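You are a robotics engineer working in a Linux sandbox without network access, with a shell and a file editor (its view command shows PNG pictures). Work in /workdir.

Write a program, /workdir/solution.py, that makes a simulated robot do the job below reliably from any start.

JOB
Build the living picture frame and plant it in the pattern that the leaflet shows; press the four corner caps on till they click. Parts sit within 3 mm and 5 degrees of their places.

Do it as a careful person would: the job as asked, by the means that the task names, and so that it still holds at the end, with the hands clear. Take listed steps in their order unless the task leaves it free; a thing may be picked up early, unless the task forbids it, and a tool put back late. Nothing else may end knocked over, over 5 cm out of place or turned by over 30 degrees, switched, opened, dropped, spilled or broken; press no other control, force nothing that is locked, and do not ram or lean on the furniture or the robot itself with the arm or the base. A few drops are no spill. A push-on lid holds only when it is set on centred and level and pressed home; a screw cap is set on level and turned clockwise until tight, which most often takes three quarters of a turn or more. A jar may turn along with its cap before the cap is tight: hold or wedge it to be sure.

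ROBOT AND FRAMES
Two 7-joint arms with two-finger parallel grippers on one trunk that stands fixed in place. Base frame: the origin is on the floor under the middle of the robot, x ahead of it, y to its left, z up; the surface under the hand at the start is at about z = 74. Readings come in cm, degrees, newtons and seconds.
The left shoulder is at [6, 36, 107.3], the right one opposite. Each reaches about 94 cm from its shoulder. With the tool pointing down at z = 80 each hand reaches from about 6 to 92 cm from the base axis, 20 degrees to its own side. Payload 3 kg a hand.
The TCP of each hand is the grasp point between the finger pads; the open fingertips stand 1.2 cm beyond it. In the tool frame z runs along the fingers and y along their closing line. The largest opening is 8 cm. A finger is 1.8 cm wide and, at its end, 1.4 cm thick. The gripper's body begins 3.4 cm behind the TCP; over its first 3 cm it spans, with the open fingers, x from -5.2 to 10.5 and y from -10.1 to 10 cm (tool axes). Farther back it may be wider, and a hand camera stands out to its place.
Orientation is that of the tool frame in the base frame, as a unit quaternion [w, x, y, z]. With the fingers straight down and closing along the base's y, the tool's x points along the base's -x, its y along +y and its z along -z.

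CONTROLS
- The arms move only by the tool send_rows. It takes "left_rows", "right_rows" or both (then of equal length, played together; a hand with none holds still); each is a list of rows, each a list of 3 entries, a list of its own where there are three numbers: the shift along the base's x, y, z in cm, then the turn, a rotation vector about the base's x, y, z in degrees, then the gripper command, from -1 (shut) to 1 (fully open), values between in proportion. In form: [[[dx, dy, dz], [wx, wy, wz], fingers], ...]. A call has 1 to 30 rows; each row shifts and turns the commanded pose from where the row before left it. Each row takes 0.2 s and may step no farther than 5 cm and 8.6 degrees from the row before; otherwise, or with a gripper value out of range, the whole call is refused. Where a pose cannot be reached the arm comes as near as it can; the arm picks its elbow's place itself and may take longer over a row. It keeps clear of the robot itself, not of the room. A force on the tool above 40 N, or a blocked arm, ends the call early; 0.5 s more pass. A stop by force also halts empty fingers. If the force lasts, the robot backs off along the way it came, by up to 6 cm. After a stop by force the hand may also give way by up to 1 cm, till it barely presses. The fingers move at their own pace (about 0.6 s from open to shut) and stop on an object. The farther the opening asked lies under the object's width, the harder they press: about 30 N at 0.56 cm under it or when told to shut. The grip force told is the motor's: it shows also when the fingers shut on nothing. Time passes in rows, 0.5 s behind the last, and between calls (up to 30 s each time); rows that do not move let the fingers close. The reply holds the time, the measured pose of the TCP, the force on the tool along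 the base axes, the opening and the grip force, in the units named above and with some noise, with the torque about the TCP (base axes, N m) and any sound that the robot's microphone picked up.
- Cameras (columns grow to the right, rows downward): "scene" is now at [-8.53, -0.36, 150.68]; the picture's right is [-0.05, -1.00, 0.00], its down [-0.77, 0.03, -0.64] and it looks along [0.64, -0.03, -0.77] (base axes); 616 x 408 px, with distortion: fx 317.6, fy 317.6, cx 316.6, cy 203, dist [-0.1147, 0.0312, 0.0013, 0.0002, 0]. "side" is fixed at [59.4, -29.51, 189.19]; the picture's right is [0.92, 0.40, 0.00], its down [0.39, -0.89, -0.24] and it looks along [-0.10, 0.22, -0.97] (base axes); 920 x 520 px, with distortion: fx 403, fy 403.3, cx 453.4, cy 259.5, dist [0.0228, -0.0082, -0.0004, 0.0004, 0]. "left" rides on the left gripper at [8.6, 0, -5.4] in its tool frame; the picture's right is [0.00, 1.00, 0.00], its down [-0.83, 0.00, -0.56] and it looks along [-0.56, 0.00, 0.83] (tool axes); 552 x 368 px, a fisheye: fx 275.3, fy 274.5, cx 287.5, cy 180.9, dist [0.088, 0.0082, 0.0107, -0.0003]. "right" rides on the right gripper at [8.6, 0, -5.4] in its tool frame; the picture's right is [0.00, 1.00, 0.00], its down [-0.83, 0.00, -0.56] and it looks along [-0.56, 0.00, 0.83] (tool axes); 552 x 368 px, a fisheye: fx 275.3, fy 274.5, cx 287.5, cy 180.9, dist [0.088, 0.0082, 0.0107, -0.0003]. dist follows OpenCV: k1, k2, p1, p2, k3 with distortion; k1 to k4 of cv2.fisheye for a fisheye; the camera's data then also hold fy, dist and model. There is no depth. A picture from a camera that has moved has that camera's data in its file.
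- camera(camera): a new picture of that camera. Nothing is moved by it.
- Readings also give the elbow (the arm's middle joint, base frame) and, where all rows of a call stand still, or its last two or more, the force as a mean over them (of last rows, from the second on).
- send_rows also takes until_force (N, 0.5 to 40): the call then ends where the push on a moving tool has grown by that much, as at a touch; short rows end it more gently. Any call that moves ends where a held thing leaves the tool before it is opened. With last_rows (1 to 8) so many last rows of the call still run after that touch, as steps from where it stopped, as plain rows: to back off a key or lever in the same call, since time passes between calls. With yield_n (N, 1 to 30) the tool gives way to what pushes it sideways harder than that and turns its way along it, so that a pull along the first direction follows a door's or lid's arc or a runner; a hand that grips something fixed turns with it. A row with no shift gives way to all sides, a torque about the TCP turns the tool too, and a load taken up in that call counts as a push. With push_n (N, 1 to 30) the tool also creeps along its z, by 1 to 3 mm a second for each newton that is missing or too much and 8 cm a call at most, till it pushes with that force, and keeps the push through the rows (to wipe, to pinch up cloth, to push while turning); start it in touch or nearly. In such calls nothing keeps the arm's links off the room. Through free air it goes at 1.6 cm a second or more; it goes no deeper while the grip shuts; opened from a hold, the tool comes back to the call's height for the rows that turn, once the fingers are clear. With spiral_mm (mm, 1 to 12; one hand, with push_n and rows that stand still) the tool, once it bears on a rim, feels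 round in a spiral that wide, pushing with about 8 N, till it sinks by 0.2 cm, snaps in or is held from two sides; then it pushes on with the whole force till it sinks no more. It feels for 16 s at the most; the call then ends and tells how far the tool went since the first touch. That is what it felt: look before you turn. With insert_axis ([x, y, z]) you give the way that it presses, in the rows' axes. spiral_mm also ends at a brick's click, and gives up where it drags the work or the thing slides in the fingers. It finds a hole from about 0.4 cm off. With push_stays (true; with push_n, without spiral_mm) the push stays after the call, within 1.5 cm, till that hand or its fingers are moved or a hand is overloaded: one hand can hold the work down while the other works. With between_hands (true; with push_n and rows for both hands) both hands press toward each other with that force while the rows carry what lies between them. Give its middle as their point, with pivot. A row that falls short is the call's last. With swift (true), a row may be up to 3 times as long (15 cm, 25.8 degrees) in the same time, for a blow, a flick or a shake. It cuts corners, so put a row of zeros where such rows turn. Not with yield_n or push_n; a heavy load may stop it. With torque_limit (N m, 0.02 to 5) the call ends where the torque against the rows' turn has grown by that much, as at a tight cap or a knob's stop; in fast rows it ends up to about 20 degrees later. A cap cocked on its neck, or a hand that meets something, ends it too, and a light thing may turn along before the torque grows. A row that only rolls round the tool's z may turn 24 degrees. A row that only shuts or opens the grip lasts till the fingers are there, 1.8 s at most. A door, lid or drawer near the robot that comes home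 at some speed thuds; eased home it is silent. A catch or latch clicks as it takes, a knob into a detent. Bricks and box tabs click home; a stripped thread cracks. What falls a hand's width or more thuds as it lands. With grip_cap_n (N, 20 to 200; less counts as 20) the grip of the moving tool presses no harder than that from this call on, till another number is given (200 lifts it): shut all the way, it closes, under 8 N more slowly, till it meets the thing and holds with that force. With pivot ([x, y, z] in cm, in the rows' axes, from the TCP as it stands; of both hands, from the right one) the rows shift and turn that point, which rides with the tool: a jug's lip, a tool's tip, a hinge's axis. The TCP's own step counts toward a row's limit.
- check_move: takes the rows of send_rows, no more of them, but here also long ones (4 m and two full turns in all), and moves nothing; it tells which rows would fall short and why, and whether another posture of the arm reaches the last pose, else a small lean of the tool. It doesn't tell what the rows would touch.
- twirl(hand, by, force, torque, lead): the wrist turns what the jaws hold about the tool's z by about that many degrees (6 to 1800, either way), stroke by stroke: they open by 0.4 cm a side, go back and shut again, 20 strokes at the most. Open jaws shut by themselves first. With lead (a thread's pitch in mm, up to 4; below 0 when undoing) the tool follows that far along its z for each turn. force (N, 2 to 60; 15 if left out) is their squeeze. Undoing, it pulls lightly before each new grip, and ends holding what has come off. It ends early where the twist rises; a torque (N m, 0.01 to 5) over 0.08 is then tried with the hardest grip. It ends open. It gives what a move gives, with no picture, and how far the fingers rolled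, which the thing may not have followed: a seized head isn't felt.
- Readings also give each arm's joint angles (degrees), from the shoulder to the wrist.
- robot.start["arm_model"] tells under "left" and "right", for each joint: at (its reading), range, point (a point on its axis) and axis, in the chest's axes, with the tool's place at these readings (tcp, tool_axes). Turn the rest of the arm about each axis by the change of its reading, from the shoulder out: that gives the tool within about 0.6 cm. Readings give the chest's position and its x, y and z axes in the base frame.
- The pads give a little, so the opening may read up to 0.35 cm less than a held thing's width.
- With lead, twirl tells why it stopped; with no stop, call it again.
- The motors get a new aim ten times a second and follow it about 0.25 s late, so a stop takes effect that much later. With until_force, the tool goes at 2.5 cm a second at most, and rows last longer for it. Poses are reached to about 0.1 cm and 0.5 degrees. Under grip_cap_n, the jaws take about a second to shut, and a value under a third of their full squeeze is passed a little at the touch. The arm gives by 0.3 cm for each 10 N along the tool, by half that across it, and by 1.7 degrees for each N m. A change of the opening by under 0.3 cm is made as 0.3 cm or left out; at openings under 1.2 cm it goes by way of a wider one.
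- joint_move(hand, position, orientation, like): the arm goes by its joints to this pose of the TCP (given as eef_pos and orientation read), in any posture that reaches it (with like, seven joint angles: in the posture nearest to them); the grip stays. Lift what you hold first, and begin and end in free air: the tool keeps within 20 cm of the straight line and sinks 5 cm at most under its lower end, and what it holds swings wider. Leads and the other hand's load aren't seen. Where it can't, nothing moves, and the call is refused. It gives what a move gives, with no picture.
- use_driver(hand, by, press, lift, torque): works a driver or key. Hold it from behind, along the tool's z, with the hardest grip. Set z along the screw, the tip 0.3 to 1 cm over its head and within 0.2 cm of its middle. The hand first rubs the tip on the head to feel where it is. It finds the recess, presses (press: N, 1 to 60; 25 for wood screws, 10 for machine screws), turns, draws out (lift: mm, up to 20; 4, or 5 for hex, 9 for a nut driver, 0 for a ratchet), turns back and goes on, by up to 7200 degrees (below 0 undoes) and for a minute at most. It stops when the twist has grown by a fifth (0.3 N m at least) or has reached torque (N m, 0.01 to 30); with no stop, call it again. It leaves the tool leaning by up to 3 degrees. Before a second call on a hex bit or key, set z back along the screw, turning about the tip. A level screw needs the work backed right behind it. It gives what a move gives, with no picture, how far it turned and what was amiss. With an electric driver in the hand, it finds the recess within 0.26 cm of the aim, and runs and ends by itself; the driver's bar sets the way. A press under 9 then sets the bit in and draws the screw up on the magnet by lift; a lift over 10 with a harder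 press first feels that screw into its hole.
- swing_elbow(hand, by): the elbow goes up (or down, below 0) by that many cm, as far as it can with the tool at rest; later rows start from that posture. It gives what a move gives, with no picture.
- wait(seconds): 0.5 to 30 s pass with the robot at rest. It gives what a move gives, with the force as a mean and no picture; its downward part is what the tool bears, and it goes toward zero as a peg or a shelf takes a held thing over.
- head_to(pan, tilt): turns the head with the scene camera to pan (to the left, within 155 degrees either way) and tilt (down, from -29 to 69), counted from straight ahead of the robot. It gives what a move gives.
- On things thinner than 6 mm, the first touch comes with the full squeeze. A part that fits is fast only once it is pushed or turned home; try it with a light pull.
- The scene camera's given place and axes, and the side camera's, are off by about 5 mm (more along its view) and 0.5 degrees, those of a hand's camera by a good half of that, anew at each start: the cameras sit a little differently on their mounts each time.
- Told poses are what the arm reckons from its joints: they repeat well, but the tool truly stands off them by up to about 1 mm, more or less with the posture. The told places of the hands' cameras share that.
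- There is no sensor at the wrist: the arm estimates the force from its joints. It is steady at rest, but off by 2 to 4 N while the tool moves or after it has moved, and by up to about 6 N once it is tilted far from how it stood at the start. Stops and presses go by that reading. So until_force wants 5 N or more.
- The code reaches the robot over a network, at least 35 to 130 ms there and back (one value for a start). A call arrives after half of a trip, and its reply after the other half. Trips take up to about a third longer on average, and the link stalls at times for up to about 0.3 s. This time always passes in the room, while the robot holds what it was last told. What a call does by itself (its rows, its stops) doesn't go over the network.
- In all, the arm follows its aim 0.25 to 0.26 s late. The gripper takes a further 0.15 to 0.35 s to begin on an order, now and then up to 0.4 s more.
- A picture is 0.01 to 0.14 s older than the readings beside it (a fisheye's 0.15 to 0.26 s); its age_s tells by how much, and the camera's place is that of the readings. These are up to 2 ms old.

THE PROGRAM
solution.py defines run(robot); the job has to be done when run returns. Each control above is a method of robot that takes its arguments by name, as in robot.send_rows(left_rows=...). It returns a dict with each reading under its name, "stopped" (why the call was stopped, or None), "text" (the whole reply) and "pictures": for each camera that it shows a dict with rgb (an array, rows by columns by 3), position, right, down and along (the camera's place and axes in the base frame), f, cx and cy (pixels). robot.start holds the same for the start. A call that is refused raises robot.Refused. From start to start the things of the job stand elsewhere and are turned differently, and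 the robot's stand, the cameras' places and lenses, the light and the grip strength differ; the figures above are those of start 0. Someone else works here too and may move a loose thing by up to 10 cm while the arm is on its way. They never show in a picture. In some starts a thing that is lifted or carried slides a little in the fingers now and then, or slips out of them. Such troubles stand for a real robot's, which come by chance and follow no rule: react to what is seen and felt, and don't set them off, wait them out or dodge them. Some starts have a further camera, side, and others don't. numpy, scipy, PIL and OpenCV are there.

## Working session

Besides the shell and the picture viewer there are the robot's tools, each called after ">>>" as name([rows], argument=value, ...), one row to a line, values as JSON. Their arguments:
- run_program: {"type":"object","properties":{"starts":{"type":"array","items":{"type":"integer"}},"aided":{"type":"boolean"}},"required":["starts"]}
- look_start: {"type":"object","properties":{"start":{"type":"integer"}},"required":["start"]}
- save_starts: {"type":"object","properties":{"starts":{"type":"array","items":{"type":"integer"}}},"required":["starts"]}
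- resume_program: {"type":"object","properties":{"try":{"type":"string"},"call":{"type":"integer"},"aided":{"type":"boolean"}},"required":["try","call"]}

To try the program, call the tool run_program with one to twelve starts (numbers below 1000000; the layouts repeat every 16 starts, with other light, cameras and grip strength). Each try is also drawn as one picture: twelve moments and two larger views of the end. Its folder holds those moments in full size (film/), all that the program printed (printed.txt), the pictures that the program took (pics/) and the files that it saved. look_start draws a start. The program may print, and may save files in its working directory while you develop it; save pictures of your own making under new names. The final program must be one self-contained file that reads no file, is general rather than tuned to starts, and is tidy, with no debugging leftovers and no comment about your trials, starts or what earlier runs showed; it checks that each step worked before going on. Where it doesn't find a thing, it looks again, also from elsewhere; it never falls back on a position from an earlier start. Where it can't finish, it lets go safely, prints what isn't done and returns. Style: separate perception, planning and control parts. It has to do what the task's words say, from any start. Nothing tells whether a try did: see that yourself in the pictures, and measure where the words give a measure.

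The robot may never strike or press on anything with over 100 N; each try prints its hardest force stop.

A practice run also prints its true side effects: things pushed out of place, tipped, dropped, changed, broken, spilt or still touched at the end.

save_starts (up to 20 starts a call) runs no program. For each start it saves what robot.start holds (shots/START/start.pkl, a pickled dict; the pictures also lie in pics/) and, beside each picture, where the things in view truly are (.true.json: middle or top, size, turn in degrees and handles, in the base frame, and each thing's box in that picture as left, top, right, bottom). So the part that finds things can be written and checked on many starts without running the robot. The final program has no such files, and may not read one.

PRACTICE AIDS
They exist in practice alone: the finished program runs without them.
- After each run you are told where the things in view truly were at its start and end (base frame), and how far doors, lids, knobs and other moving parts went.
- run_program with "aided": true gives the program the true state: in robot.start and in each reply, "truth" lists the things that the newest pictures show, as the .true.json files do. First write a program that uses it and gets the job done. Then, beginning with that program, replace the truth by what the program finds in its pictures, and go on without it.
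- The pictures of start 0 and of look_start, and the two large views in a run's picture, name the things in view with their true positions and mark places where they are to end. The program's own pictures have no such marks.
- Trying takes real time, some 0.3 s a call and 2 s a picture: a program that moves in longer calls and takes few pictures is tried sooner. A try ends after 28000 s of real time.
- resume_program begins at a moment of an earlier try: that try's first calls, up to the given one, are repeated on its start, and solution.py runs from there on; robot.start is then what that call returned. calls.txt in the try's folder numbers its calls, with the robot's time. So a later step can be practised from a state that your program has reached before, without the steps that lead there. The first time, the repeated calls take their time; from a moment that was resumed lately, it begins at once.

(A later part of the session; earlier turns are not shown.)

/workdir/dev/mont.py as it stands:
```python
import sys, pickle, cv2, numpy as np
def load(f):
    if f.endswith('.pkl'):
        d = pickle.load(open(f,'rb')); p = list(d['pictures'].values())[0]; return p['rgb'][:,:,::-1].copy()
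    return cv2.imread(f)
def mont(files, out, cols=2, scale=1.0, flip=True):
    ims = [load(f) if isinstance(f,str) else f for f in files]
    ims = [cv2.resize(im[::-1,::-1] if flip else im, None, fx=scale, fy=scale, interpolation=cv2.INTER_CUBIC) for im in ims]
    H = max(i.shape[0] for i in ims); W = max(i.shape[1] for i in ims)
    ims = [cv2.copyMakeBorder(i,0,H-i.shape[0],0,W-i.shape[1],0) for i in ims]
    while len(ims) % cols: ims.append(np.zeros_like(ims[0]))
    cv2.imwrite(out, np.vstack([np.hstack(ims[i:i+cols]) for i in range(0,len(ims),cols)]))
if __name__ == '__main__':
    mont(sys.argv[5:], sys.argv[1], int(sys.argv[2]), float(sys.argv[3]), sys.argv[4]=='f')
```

View /workdir/pics/a.png

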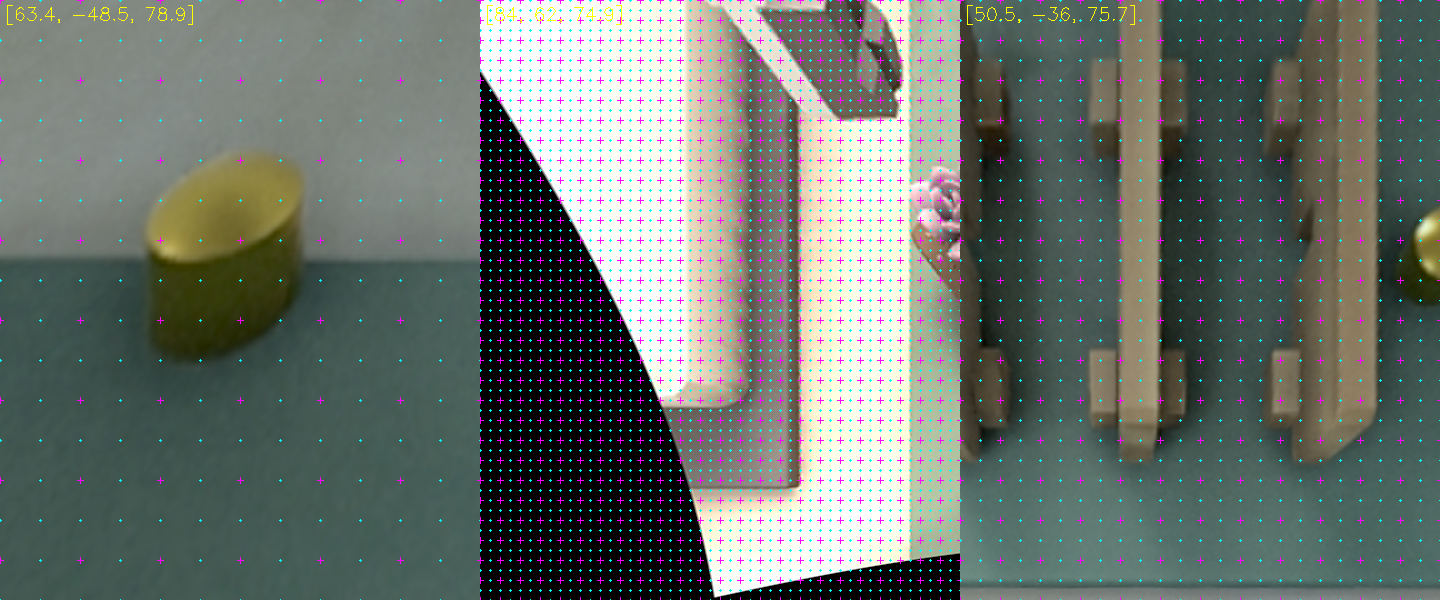

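>>> run_program(starts=[17,18,19,20,21,25,27,30,31], aided=true)

```text
start 17: the program ran to its end; ended at 65 s after 50 calls; force stops 0; side effects: none; picture: runs/008_start17/film.png
truly, at the start (base frame, cm): long frame side middle [54.0, -12.5, 76.9], turned 175.0 degrees; short frame side middle [61.5, -25.0, 76.9], turned 0.0 degrees; long frame side middle [55.0, -19.5, 76.9], turned 0.0 degrees; short frame side middle [74.0, -28.7, 76.9], turned 97.0 degrees; long divider middle [41.5, 5.5, 76.8], turned -90.0 degrees; short divider middle [44.5, -26.0, 76.6], turned 0.0 degrees; short divider middle [44.5, -30.5, 76.6], turned 0.0 degrees; short divider middle [44.5, -35.0, 76.6], turned 0.0 degrees; purple echeveria plug middle [51.4, 48.2, 77.8], turned -35.0 degrees; blue echeveria plug middle [39.0, 45.7, 77.8], turned 27.0 degrees; golden sedum plug middle [61.1, 37.4, 77.9], turned 141.0 degrees; houseleek plug middle [46.5, 27.4, 77.8], turned -90.0 degrees; houseleek plug middle [75.0, 36.7, 77.8], turned 94.0 degrees; golden sedum plug middle [67.3, 28.5, 77.9], turned 45.0 degrees; blue echeveria plug middle [72.5, 49.6, 77.8], turned -8.0 degrees; purple echeveria plug middle [59.5, 23.9, 77.8], turned 14.0 degrees
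truly, at the end (base frame, cm): long frame side middle [54.0, -12.5, 76.9], turned 175.0 degrees; short frame side middle [61.5, -25.0, 76.9], turned 0.0 degrees; long frame side middle [55.0, -19.5, 76.9], turned 0.0 degrees; short frame side middle [74.0, -28.7, 76.9], turned 97.0 degrees; long divider middle [41.5, 5.5, 76.8], turned -90.0 degrees; short divider middle [44.5, -26.0, 76.6], turned 0.0 degrees; short divider middle [44.5, -30.5, 76.6], turned 0.0 degrees; short divider middle [44.5, -35.0, 76.6], turned 0.0 degrees; purple echeveria plug middle [51.4, 48.2, 77.8], turned -35.0 degrees; blue echeveria plug middle [39.0, 45.7, 77.8], turned 27.0 degrees; golden sedum plug middle [61.1, 37.4, 77.9], turned 141.0 degrees; houseleek plug middle [46.5, 27.4, 77.8], turned -90.0 degrees; houseleek plug middle [75.0, 36.7, 77.8], turned 94.0 degrees; golden sedum plug middle [67.3, 28.5, 77.9], turned 45.0 degrees; blue echeveria plug middle [72.5, 49.6, 77.8], turned -8.0 degrees; purple echeveria plug middle [59.5, 23.9, 77.8], turned 14.0 degrees
elbow [-30. -26. -29. -32. -33. -38. -40. -42. -40. -42.]

start 18: the program ran to its end; ended at 60 s after 50 calls; force stops 0; side effects: none; picture: runs/008_start18/film.png
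truly, at the start (base frame, cm): long frame side middle [60.0, -14.0, 76.9], turned 0.0 degrees; short frame side middle [81.1, -36.3, 76.9], turned -72.0 degrees; long frame side middle [60.0, -19.5, 76.9], turned 0.0 degrees; short frame side middle [66.5, -30.2, 76.9], turned 0.0 degrees; long divider middle [46.5, 5.5, 76.8], turned -90.0 degrees; short divider middle [49.5, -26.0, 76.6], turned 0.0 degrees; short divider middle [49.5, -30.5, 76.6], turned 0.0 degrees; short divider middle [49.5, -35.0, 76.6], turned 0.0 degrees; purple echeveria plug middle [67.4, 24.2, 77.8], turned 130.0 degrees; blue echeveria plug middle [48.1, 48.5, 77.8], turned -90.0 degrees; golden sedum plug middle [68.6, 32.5, 77.9], turned 17.0 degrees; houseleek plug middle [69.4, 52.6, 77.3], turned -4.0 degrees; houseleek plug middle [68.5, 44.7, 77.8], turned -20.0 degrees; golden sedum plug middle [58.0, 46.9, 77.9], turned 126.0 degrees; blue echeveria plug middle [77.8, 38.4, 77.8], turned -16.0 degrees; purple echeveria plug middle [78.7, 48.6, 77.8], turned -41.0 degrees
truly, at the end (base frame, cm): long frame side middle [60.0, -14.0, 76.9], turned 0.0 degrees; short frame side middle [81.1, -36.3, 76.9], turned -72.0 degrees; long frame side middle [60.0, -19.5, 76.9], turned 0.0 degrees; short frame side middle [66.5, -30.2, 76.9], turned 0.0 degrees; long divider middle [46.5, 5.5, 76.8], turned -90.0 degrees; short divider middle [49.5, -26.0, 76.6], turned 0.0 degrees; short divider middle [49.5, -30.5, 76.6], turned 0.0 degrees; short divider middle [49.5, -35.0, 76.6], turned 0.0 degrees; purple echeveria plug middle [67.4, 24.2, 77.8], turned 130.0 degrees; blue echeveria plug middle [48.1, 48.5, 77.8], turned -90.0 degrees; golden sedum plug middle [68.6, 32.5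, 77.9], turned 17.0 degrees; houseleek plug middle [69.4, 52.6, 77.3], turned -4.0 degrees; houseleek plug middle [68.5, 44.7, 77.8], turned -20.0 degrees; golden sedum plug middle [58.0, 46.9, 77.9], turned 126.0 degrees; blue echeveria plug middle [77.8, 38.4, 77.8], turned -16.0 degrees; purple echeveria plug middle [78.7, 48.6, 77.8], turned -41.0 degrees
elbow [-28. -25. -28. -31. -32. -38. -39. -42. -40. -41.]

start 19: the program ran to its end; ended at 63 s after 50 calls; force stops 0; side effects: none; picture: runs/008_start19/film.png
truly, at the start (base frame, cm): long frame side middle [53.7, -17.2, 76.9], turned 6.0 degrees; short frame side middle [64.4, -32.0, 76.9], turned 171.0 degrees; long frame side middle [55.0, -24.5, 76.9], turned 0.0 degrees; short frame side middle [76.5, -47.4, 75.0], turned -178.0 degrees; long divider middle [41.5, 0.5, 76.8], turned -90.0 degrees; short divider middle [44.5, -31.0, 76.6], turned 0.0 degrees; short divider middle [44.5, -35.5, 76.6], turned 0.0 degrees; short divider middle [44.5, -40.0, 76.6], turned 0.0 degrees; purple echeveria plug middle [68.6, 43.0, 77.8], turned 173.0 degrees; blue echeveria plug middle [48.9, 42.6, 77.8], turned -99.0 degrees; golden sedum plug middle [62.1, 30.7, 77.9], turned 57.0 degrees; houseleek plug middle [39.5, 41.8, 77.8], turned 44.0 degrees; houseleek plug middle [72.8, 30.7, 77.8], turned 152.0 degrees; golden sedum plug middle [46.5, 31.2, 77.9], turned -90.0 degrees; blue echeveria plug middle [65.9, 19.2, 77.8], turned -156.0 degrees; purple echeveria plug middle [58.7, 47.8, 77.4], turned -109.0 degrees
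truly, at the end (base frame, cm): long frame side middle [53.7, -17.2, 76.9], turned 6.0 degrees; short frame side middle [64.4, -32.0, 76.9], turned 171.0 degrees; long frame side middle [55.0, -24.5, 76.9], turned 0.0 degrees; short frame side middle [76.5, -47.4, 75.0], turned -178.0 degrees; long divider middle [41.5, 0.5, 76.8], turned -90.0 degrees; short divider middle [44.5, -31.0, 76.6], turned 0.0 degrees; short divider middle [44.5, -35.5, 76.6], turned 0.0 degrees; short divider middle [44.5, -40.0, 76.6], turned 0.0 degrees; purple echeveria plug middle [68.6, 43.0, 77.8], turned 173.0 degrees; blue echeveria plug middle [48.9, 42.6, 77.8], turned -99.0 degrees; golden sedum plug middle [62.1, 30.7, 77.9], turned 57.0 degrees; houseleek plug middle [39.5, 41.8, 77.8], turned 44.0 degrees; houseleek plug middle [72.8, 30.7, 77.8], turned 152.0 degrees; golden sedum plug middle [46.5, 31.2, 77.9], turned -90.0 degrees; blue echeveria plug middle [65.9, 19.2, 77.8], turned -156.0 degrees; purple echeveria plug middle [58.7, 47.8, 77.4], turned -109.0 degrees
elbow [-27. -24. -26. -29. -30. -34. -35. -38. -37. -37.]

start 20: the program ran to its end; ended at 63 s after 50 calls; force stops 0; side effects: none; picture: runs/008_start20/film.png
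truly, at the start (base frame, cm): long frame side middle [55.0, -14.0, 76.9], turned 0.0 degrees; short frame side middle [61.3, -27.2, 76.9], turned -21.0 degrees; long frame side middle [55.0, -19.5, 76.9], turned 0.0 degrees; short frame side middle [61.1, -39.4, 76.9], turned 3.0 degrees; long divider middle [41.5, 5.5, 76.8], turned -90.0 degrees; short divider middle [44.5, -26.0, 76.6], turned 0.0 degrees; short divider middle [44.5, -30.5, 76.6], turned 0.0 degrees; short divider middle [44.5, -35.0, 76.6], turned 0.0 degrees; purple echeveria plug middle [59.4, 27.6, 77.8], turned 109.0 degrees; blue echeveria plug middle [73.4, 33.7, 77.8], turned 155.0 degrees; golden sedum plug middle [65.5, 36.2, 77.9], turned -90.0 degrees; houseleek plug middle [54.5, 52.3, 77.4], turned -151.0 degrees; houseleek plug middle [57.5, 43.6, 77.8], turned -58.0 degrees; golden sedum plug middle [66.0, 25.6, 77.9], turned 180.0 degrees; blue echeveria plug middle [56.0, 36.2, 77.8], turned -90.0 degrees; purple echeveria plug middle [72.9, 48.2, 77.8], turned 107.0 degrees
truly, at the end (base frame, cm): long frame side middle [55.0, -14.0, 76.9], turned 0.0 degrees; short frame side middle [61.3, -27.2, 76.9], turned -21.0 degrees; long frame side middle [55.0, -19.5, 76.9], turned 0.0 degrees; short frame side middle [61.1, -39.4, 76.9], turned 3.0 degrees; long divider middle [41.5, 5.5, 76.8], turned -90.0 degrees; short divider middle [44.5, -26.0, 76.6], turned 0.0 degrees; short divider middle [44.5, -30.5, 76.6], turned 0.0 degrees; short divider middle [44.5, -35.0, 76.6], turned 0.0 degrees; purple echeveria plug middle [59.4, 27.6, 77.8], turned 109.0 degrees; blue echeveria plug middle [73.4, 33.7, 77.8], turned 155.0 degrees; golden sedum plug middle [65.5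, 36.2, 77.9], turned -90.0 degrees; houseleek plug middle [54.5, 52.3, 77.4], turned -151.0 degrees; houseleek plug middle [57.5, 43.6, 77.8], turned -58.0 degrees; golden sedum plug middle [66.0, 25.6, 77.9], turned 180.0 degrees; blue echeveria plug middle [56.0, 36.2, 77.8], turned -90.0 degrees; purple echeveria plug middle [72.9, 48.2, 77.8], turned 107.0 degrees
elbow [-30. -27. -29. -32. -33. -38. -40. -42. -41. -41.]

start 21: the program ran to its end; ended at 60 s after 50 calls; force stops 0; side effects: none; picture: runs/008_start21/film.png
truly, at the start (base frame, cm): long frame side middle [60.0, -14.0, 76.9], turned 0.0 degrees; short frame side middle [66.5, -25.0, 76.9], turned 0.0 degrees; long frame side middle [60.0, -19.5, 76.9], turned 0.0 degrees; short frame side middle [66.5, -30.2, 76.9], turned 0.0 degrees; long divider middle [46.5, 5.5, 76.8], turned -90.0 degrees; short divider middle [49.5, -26.0, 76.6], turned 0.0 degrees; short divider middle [49.5, -30.5, 76.6], turned 0.0 degrees; short divider middle [49.5, -35.0, 76.6], turned 0.0 degrees; purple echeveria plug middle [68.8, 26.7, 77.8], turned -98.0 degrees; blue echeveria plug middle [45.4, 51.9, 77.5], turned 142.0 degrees; golden sedum plug middle [57.1, 52.6, 77.5], turned -57.0 degrees; houseleek plug middle [61.7, 29.1, 77.8], turned 3.0 degrees; houseleek plug middle [79.5, 35.7, 77.8], turned 67.0 degrees; golden sedum plug middle [67.1, 43.7, 77.9], turned 17.0 degrees; blue echeveria plug middle [69.8, 52.2, 77.5], turned -110.0 degrees; purple echeveria plug middle [64.2, 36.2, 77.8], turned -3.0 degrees
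truly, at the end (base frame, cm): long frame side middle [60.0, -14.0, 76.9], turned 0.0 degrees; short frame side middle [66.5, -25.0, 76.9], turned 0.0 degrees; long frame side middle [60.0, -19.5, 76.9], turned 0.0 degrees; short frame side middle [66.5, -30.2, 76.9], turned 0.0 degrees; long divider middle [46.5, 5.5, 76.8], turned -90.0 degrees; short divider middle [49.5, -26.0, 76.6], turned 0.0 degrees; short divider middle [49.5, -30.5, 76.6], turned 0.0 degrees; short divider middle [49.5, -35.0, 76.6], turned 0.0 degrees; purple echeveria plug middle [68.8, 26.7, 77.8], turned -98.0 degrees; blue echeveria plug middle [45.4, 51.9, 77.5], turned 142.0 degrees; golden sedum plug middle [57.1, 52.6, 77.5], turned -57.0 degrees; houseleek plug middle [61.7, 29.1, 77.8], turned 3.0 degrees; houseleek plug middle [79.5, 35.7, 77.8], turned 67.0 degrees; golden sedum plug middle [67.1, 43.7, 77.9], turned 17.0 degrees; blue echeveria plug middle [69.8, 52.2, 77.5], turned -110.0 degrees; purple echeveria plug middle [64.2, 36.2, 77.8], turned -3.0 degrees
elbow [-29. -26. -28. -32. -33. -38. -40. -41. -41. -41.]

start 25: the program ran to its end; ended at 65 s after 50 calls; force stops 0; side effects: none; picture: runs/008_start25/film.png
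truly, at the start (base frame, cm): long frame side middle [70.0, -19.0, 76.9], turned 0.0 degrees; short frame side middle [76.5, -30.0, 76.9], turned 0.0 degrees; long frame side middle [70.0, -24.5, 76.9], turned 0.0 degrees; short frame side middle [81.6, -45.3, 76.8], turned -120.0 degrees; long divider middle [56.5, 0.5, 76.8], turned -90.0 degrees; short divider middle [59.5, -31.0, 76.6], turned 0.0 degrees; short divider middle [59.5, -35.5, 76.6], turned 0.0 degrees; short divider middle [59.5, -40.0, 76.6], turned 0.0 degrees; purple echeveria plug middle [76.1, 21.4, 77.8], turned -153.0 degrees; blue echeveria plug middle [61.8, 44.2, 77.8], turned -93.0 degrees; golden sedum plug middle [83.3, 32.5, 77.9], turned -89.0 degrees; houseleek plug middle [61.5, 22.4, 77.8], turned -90.0 degrees; houseleek plug middle [53.6, 41.7, 77.8], turned -4.0 degrees; golden sedum plug middle [73.2, 37.8, 77.9], turned -37.0 degrees; blue echeveria plug middle [90.1, 40.5, 77.8], turned -153.0 degrees; purple echeveria plug middle [73.8, 47.7, 77.3], turned 83.0 degrees
truly, at the end (base frame, cm): long frame side middle [70.0, -19.0, 76.9], turned 0.0 degrees; short frame side middle [76.5, -30.0, 76.9], turned 0.0 degrees; long frame side middle [70.0, -24.5, 76.9], turned 0.0 degrees; short frame side middle [81.6, -45.3, 76.8], turned -120.0 degrees; long divider middle [56.5, 0.5, 76.8], turned -90.0 degrees; short divider middle [59.5, -31.0, 76.6], turned 0.0 degrees; short divider middle [59.5, -35.5, 76.6], turned 0.0 degrees; short divider middle [59.5, -40.0, 76.6], turned 0.0 degrees; purple echeveria plug middle [76.1, 21.4, 77.8], turned -153.0 degrees; blue echeveria plug middle [61.8, 44.2, 77.8], turned -93.0 degrees; golden sedum plug middle [83.3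, 32.5, 77.9], turned -89.0 degrees; houseleek plug middle [61.5, 22.4, 77.8], turned -90.0 degrees; houseleek plug middle [53.6, 41.7, 77.8], turned -4.0 degrees; golden sedum plug middle [73.2, 37.8, 77.9], turned -37.0 degrees; blue echeveria plug middle [90.1, 40.5, 77.8], turned -153.0 degrees; purple echeveria plug middle [73.8, 47.7, 77.3], turned 83.0 degrees
elbow [-24. -22. -24. -27. -29. -34. -35. -38. -37. -37.]

start 27: the program ran to its end; ended at 63 s after 50 calls; force stops 0; side effects: none; picture: runs/008_start27/film.png
truly, at the start (base frame, cm): long frame side middle [55.0, -19.0, 76.9], turned 0.0 degrees; short frame side middle [61.5, -30.0, 76.9], turned 0.0 degrees; long frame side middle [55.0, -24.5, 76.9], turned 0.0 degrees; short frame side middle [61.5, -35.2, 76.9], turned 0.0 degrees; long divider middle [41.5, 0.5, 76.8], turned -90.0 degrees; short divider middle [44.5, -31.0, 76.6], turned 0.0 degrees; short divider middle [44.5, -35.5, 76.6], turned 0.0 degrees; short divider middle [44.5, -40.0, 76.6], turned 0.0 degrees; purple echeveria plug middle [62.9, 18.4, 77.8], turned 163.0 degrees; blue echeveria plug middle [48.5, 43.2, 77.8], turned 100.0 degrees; golden sedum plug middle [73.0, 39.0, 77.9], turned 92.0 degrees; houseleek plug middle [46.5, 22.4, 77.8], turned -90.0 degrees; houseleek plug middle [40.2, 39.8, 77.8], turned -9.0 degrees; golden sedum plug middle [64.5, 40.2, 77.9], turned -178.0 degrees; blue echeveria plug middle [55.4, 47.0, 77.4], turned -177.0 degrees; purple echeveria plug middle [71.6, 27.9, 77.8], turned 176.0 degrees
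truly, at the end (base frame, cm): long frame side middle [55.0, -19.0, 76.9], turned 0.0 degrees; short frame side middle [61.5, -30.0, 76.9], turned 0.0 degrees; long frame side middle [55.0, -24.5, 76.9], turned 0.0 degrees; short frame side middle [61.5, -35.2, 76.9], turned 0.0 degrees; long divider middle [41.5, 0.5, 76.8], turned -90.0 degrees; short divider middle [44.5, -31.0, 76.6], turned 0.0 degrees; short divider middle [44.5, -35.5, 76.6], turned 0.0 degrees; short divider middle [44.5, -40.0, 76.6], turned 0.0 degrees; purple echeveria plug middle [62.9, 18.4, 77.8], turned 163.0 degrees; blue echeveria plug middle [48.5, 43.2, 77.8], turned 100.0 degrees; golden sedum plug middle [73.0, 39.0, 77.9], turned 92.0 degrees; houseleek plug middle [46.5, 22.4, 77.8], turned -90.0 degrees; houseleek plug middle [40.2, 39.8, 77.8], turned -9.0 degrees; golden sedum plug middle [64.5, 40.2, 77.9], turned -178.0 degrees; blue echeveria plug middle [55.4, 47.0, 77.4], turned -177.0 degrees; purple echeveria plug middle [71.6, 27.9, 77.8], turned 176.0 degrees
elbow [-27. -24. -26. -29. -30. -34. -36. -37. -37. -37.]

start 30: the program ran to its end; ended at 61 s after 50 calls; force stops 0; side effects: none; picture: runs/008_start30/film.png
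truly, at the start (base frame, cm): long frame side middle [65.0, -19.0, 76.9], turned 0.0 degrees; short frame side middle [65.5, -47.8, 75.0], turned -171.0 degrees; long frame side middle [65.0, -24.5, 76.9], turned 0.0 degrees; short frame side middle [68.2, -34.5, 76.9], turned -90.0 degrees; long divider middle [51.5, 0.5, 76.8], turned -90.0 degrees; short divider middle [54.5, -31.0, 76.6], turned 0.0 degrees; short divider middle [54.5, -35.5, 76.6], turned 0.0 degrees; short divider middle [54.5, -40.0, 76.6], turned 0.0 degrees; purple echeveria plug middle [67.6, 27.5, 77.8], turned 139.0 degrees; blue echeveria plug middle [75.8, 29.7, 77.8], turned -154.0 degrees; golden sedum plug middle [73.9, 19.4, 77.9], turned 120.0 degrees; houseleek plug middle [73.5, 40.5, 77.8], turned 166.0 degrees; houseleek plug middle [85.0, 27.1, 77.8], turned 126.0 degrees; golden sedum plug middle [49.9, 47.0, 77.6], turned -117.0 degrees; blue echeveria plug middle [83.6, 35.3, 77.8], turned 28.0 degrees; purple echeveria plug middle [80.9, 46.5, 77.6], turned 137.0 degrees
truly, at the end (base frame, cm): long frame side middle [65.0, -19.0, 76.9], turned 0.0 degrees; short frame side middle [65.5, -47.8, 75.0], turned -171.0 degrees; long frame side middle [65.0, -24.5, 76.9], turned 0.0 degrees; short frame side middle [68.2, -34.5, 76.9], turned -90.0 degrees; long divider middle [51.5, 0.5, 76.8], turned -90.0 degrees; short divider middle [54.5, -31.0, 76.6], turned 0.0 degrees; short divider middle [54.5, -35.5, 76.6], turned 0.0 degrees; short divider middle [54.5, -40.0, 76.6], turned 0.0 degrees; purple echeveria plug middle [67.6, 27.5, 77.8], turned 139.0 degrees; blue echeveria plug middle [75.8, 29.7, 77.8], turned -154.0 degrees; golden sedum plug middle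 [73.9, 19.4, 77.9], turned 120.0 degrees; houseleek plug middle [73.5, 40.5, 77.8], turned 166.0 degrees; houseleek plug middle [85.0, 27.1, 77.8], turned 126.0 degrees; golden sedum plug middle [49.9, 47.0, 77.6], turned -117.0 degrees; blue echeveria plug middle [83.6, 35.3, 77.8], turned 28.0 degrees; purple echeveria plug middle [80.9, 46.5, 77.6], turned 137.0 degrees
elbow [-25. -22. -24. -28. -29. -34. -35. -38. -37. -36.]

start 31: the program ran to its end; ended at 61 s after 50 calls; force stops 0; side effects: none; picture: runs/008_start31/film.png
truly, at the start (base frame, cm): long frame side middle [70.0, -29.0, 76.9], turned 0.0 degrees; short frame side middle [88.7, -40.5, 76.9], turned 8.0 degrees; long frame side middle [70.0, -34.5, 76.9], turned 0.0 degrees; short frame side middle [88.3, -54.1, 76.9], turned -94.0 degrees; long divider middle [56.5, -9.5, 76.8], turned -90.0 degrees; short divider middle [59.5, -41.0, 76.6], turned 0.0 degrees; short divider middle [59.5, -45.5, 76.6], turned 0.0 degrees; short divider middle [59.5, -50.0, 76.6], turned 0.0 degrees; purple echeveria plug middle [87.0, 34.6, 77.8], turned -47.0 degrees; blue echeveria plug middle [53.3, 36.9, 77.5], turned 106.0 degrees; golden sedum plug middle [84.4, 20.8, 77.9], turned 0.0 degrees; houseleek plug middle [61.5, 12.4, 77.8], turned -90.0 degrees; houseleek plug middle [70.5, 34.0, 77.8], turned -136.0 degrees; golden sedum plug middle [81.5, 13.0, 77.9], turned 159.0 degrees; blue echeveria plug middle [72.8, 25.6, 77.8], turned 106.0 degrees; purple echeveria plug middle [83.1, 27.5, 77.8], turned 5.0 degrees
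truly, at the end (base frame, cm): long frame side middle [70.0, -29.0, 76.9], turned 0.0 degrees; short frame side middle [88.7, -40.5, 76.9], turned 8.0 degrees; long frame side middle [70.0, -34.5, 76.9], turned 0.0 degrees; short frame side middle [88.3, -54.1, 76.9], turned -94.0 degrees; long divider middle [56.5, -9.5, 76.8], turned -90.0 degrees; short divider middle [59.5, -41.0, 76.6], turned 0.0 degrees; short divider middle [59.5, -45.5, 76.6], turned 0.0 degrees; short divider middle [59.5, -50.0, 76.6], turned 0.0 degrees; purple echeveria plug middle [87.0, 34.6, 77.8], turned -47.0 degrees; blue echeveria plug middle [53.3, 36.9, 77.5], turned 106.0 degrees; golden sedum plug middle [84.4, 20.8, 77.9], turned 0.0 degrees; houseleek plug middle [61.5, 12.4, 77.8], turned -90.0 degrees; houseleek plug middle [70.5, 34.0, 77.8], turned -136.0 degrees; golden sedum plug middle [81.5, 13.0, 77.9], turned 159.0 degrees; blue echeveria plug middle [72.8, 25.6, 77.8], turned 106.0 degrees; purple echeveria plug middle [83.1, 27.5, 77.8], turned 5.0 degrees
left moved [68.73 -9.5  94.96] err [-0.308  1.31   0.2  ] [ 0.1  -0.52 -0.13] F [2.7, 1.2, 0.1] w 8.0 pics [] t 37.5
elbow [-19. -15. -18. -22. -22. -27. -28. -31. -31. -29.]
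```

```bash
ls /workdir/runs
```

```text
002_start1
003_start0
004_start0
005_start0
006_start0
007_start0
008_start17
008_start18
008_start19
008_start20
008_start21
008_start25
008_start27
008_start30
008_start31
```

```bash
cd /workdir; F=""; for s in 17 19 20 25 27 30; do F="$F runs/008_start$s/surR0.pkl runs/008_start$s/surR2.pkl runs/008_start$s/surL1.pkl"; done; python3 dev/mont.py pics/a.png 3 1.0 f $F
```

```text
(no output)
```

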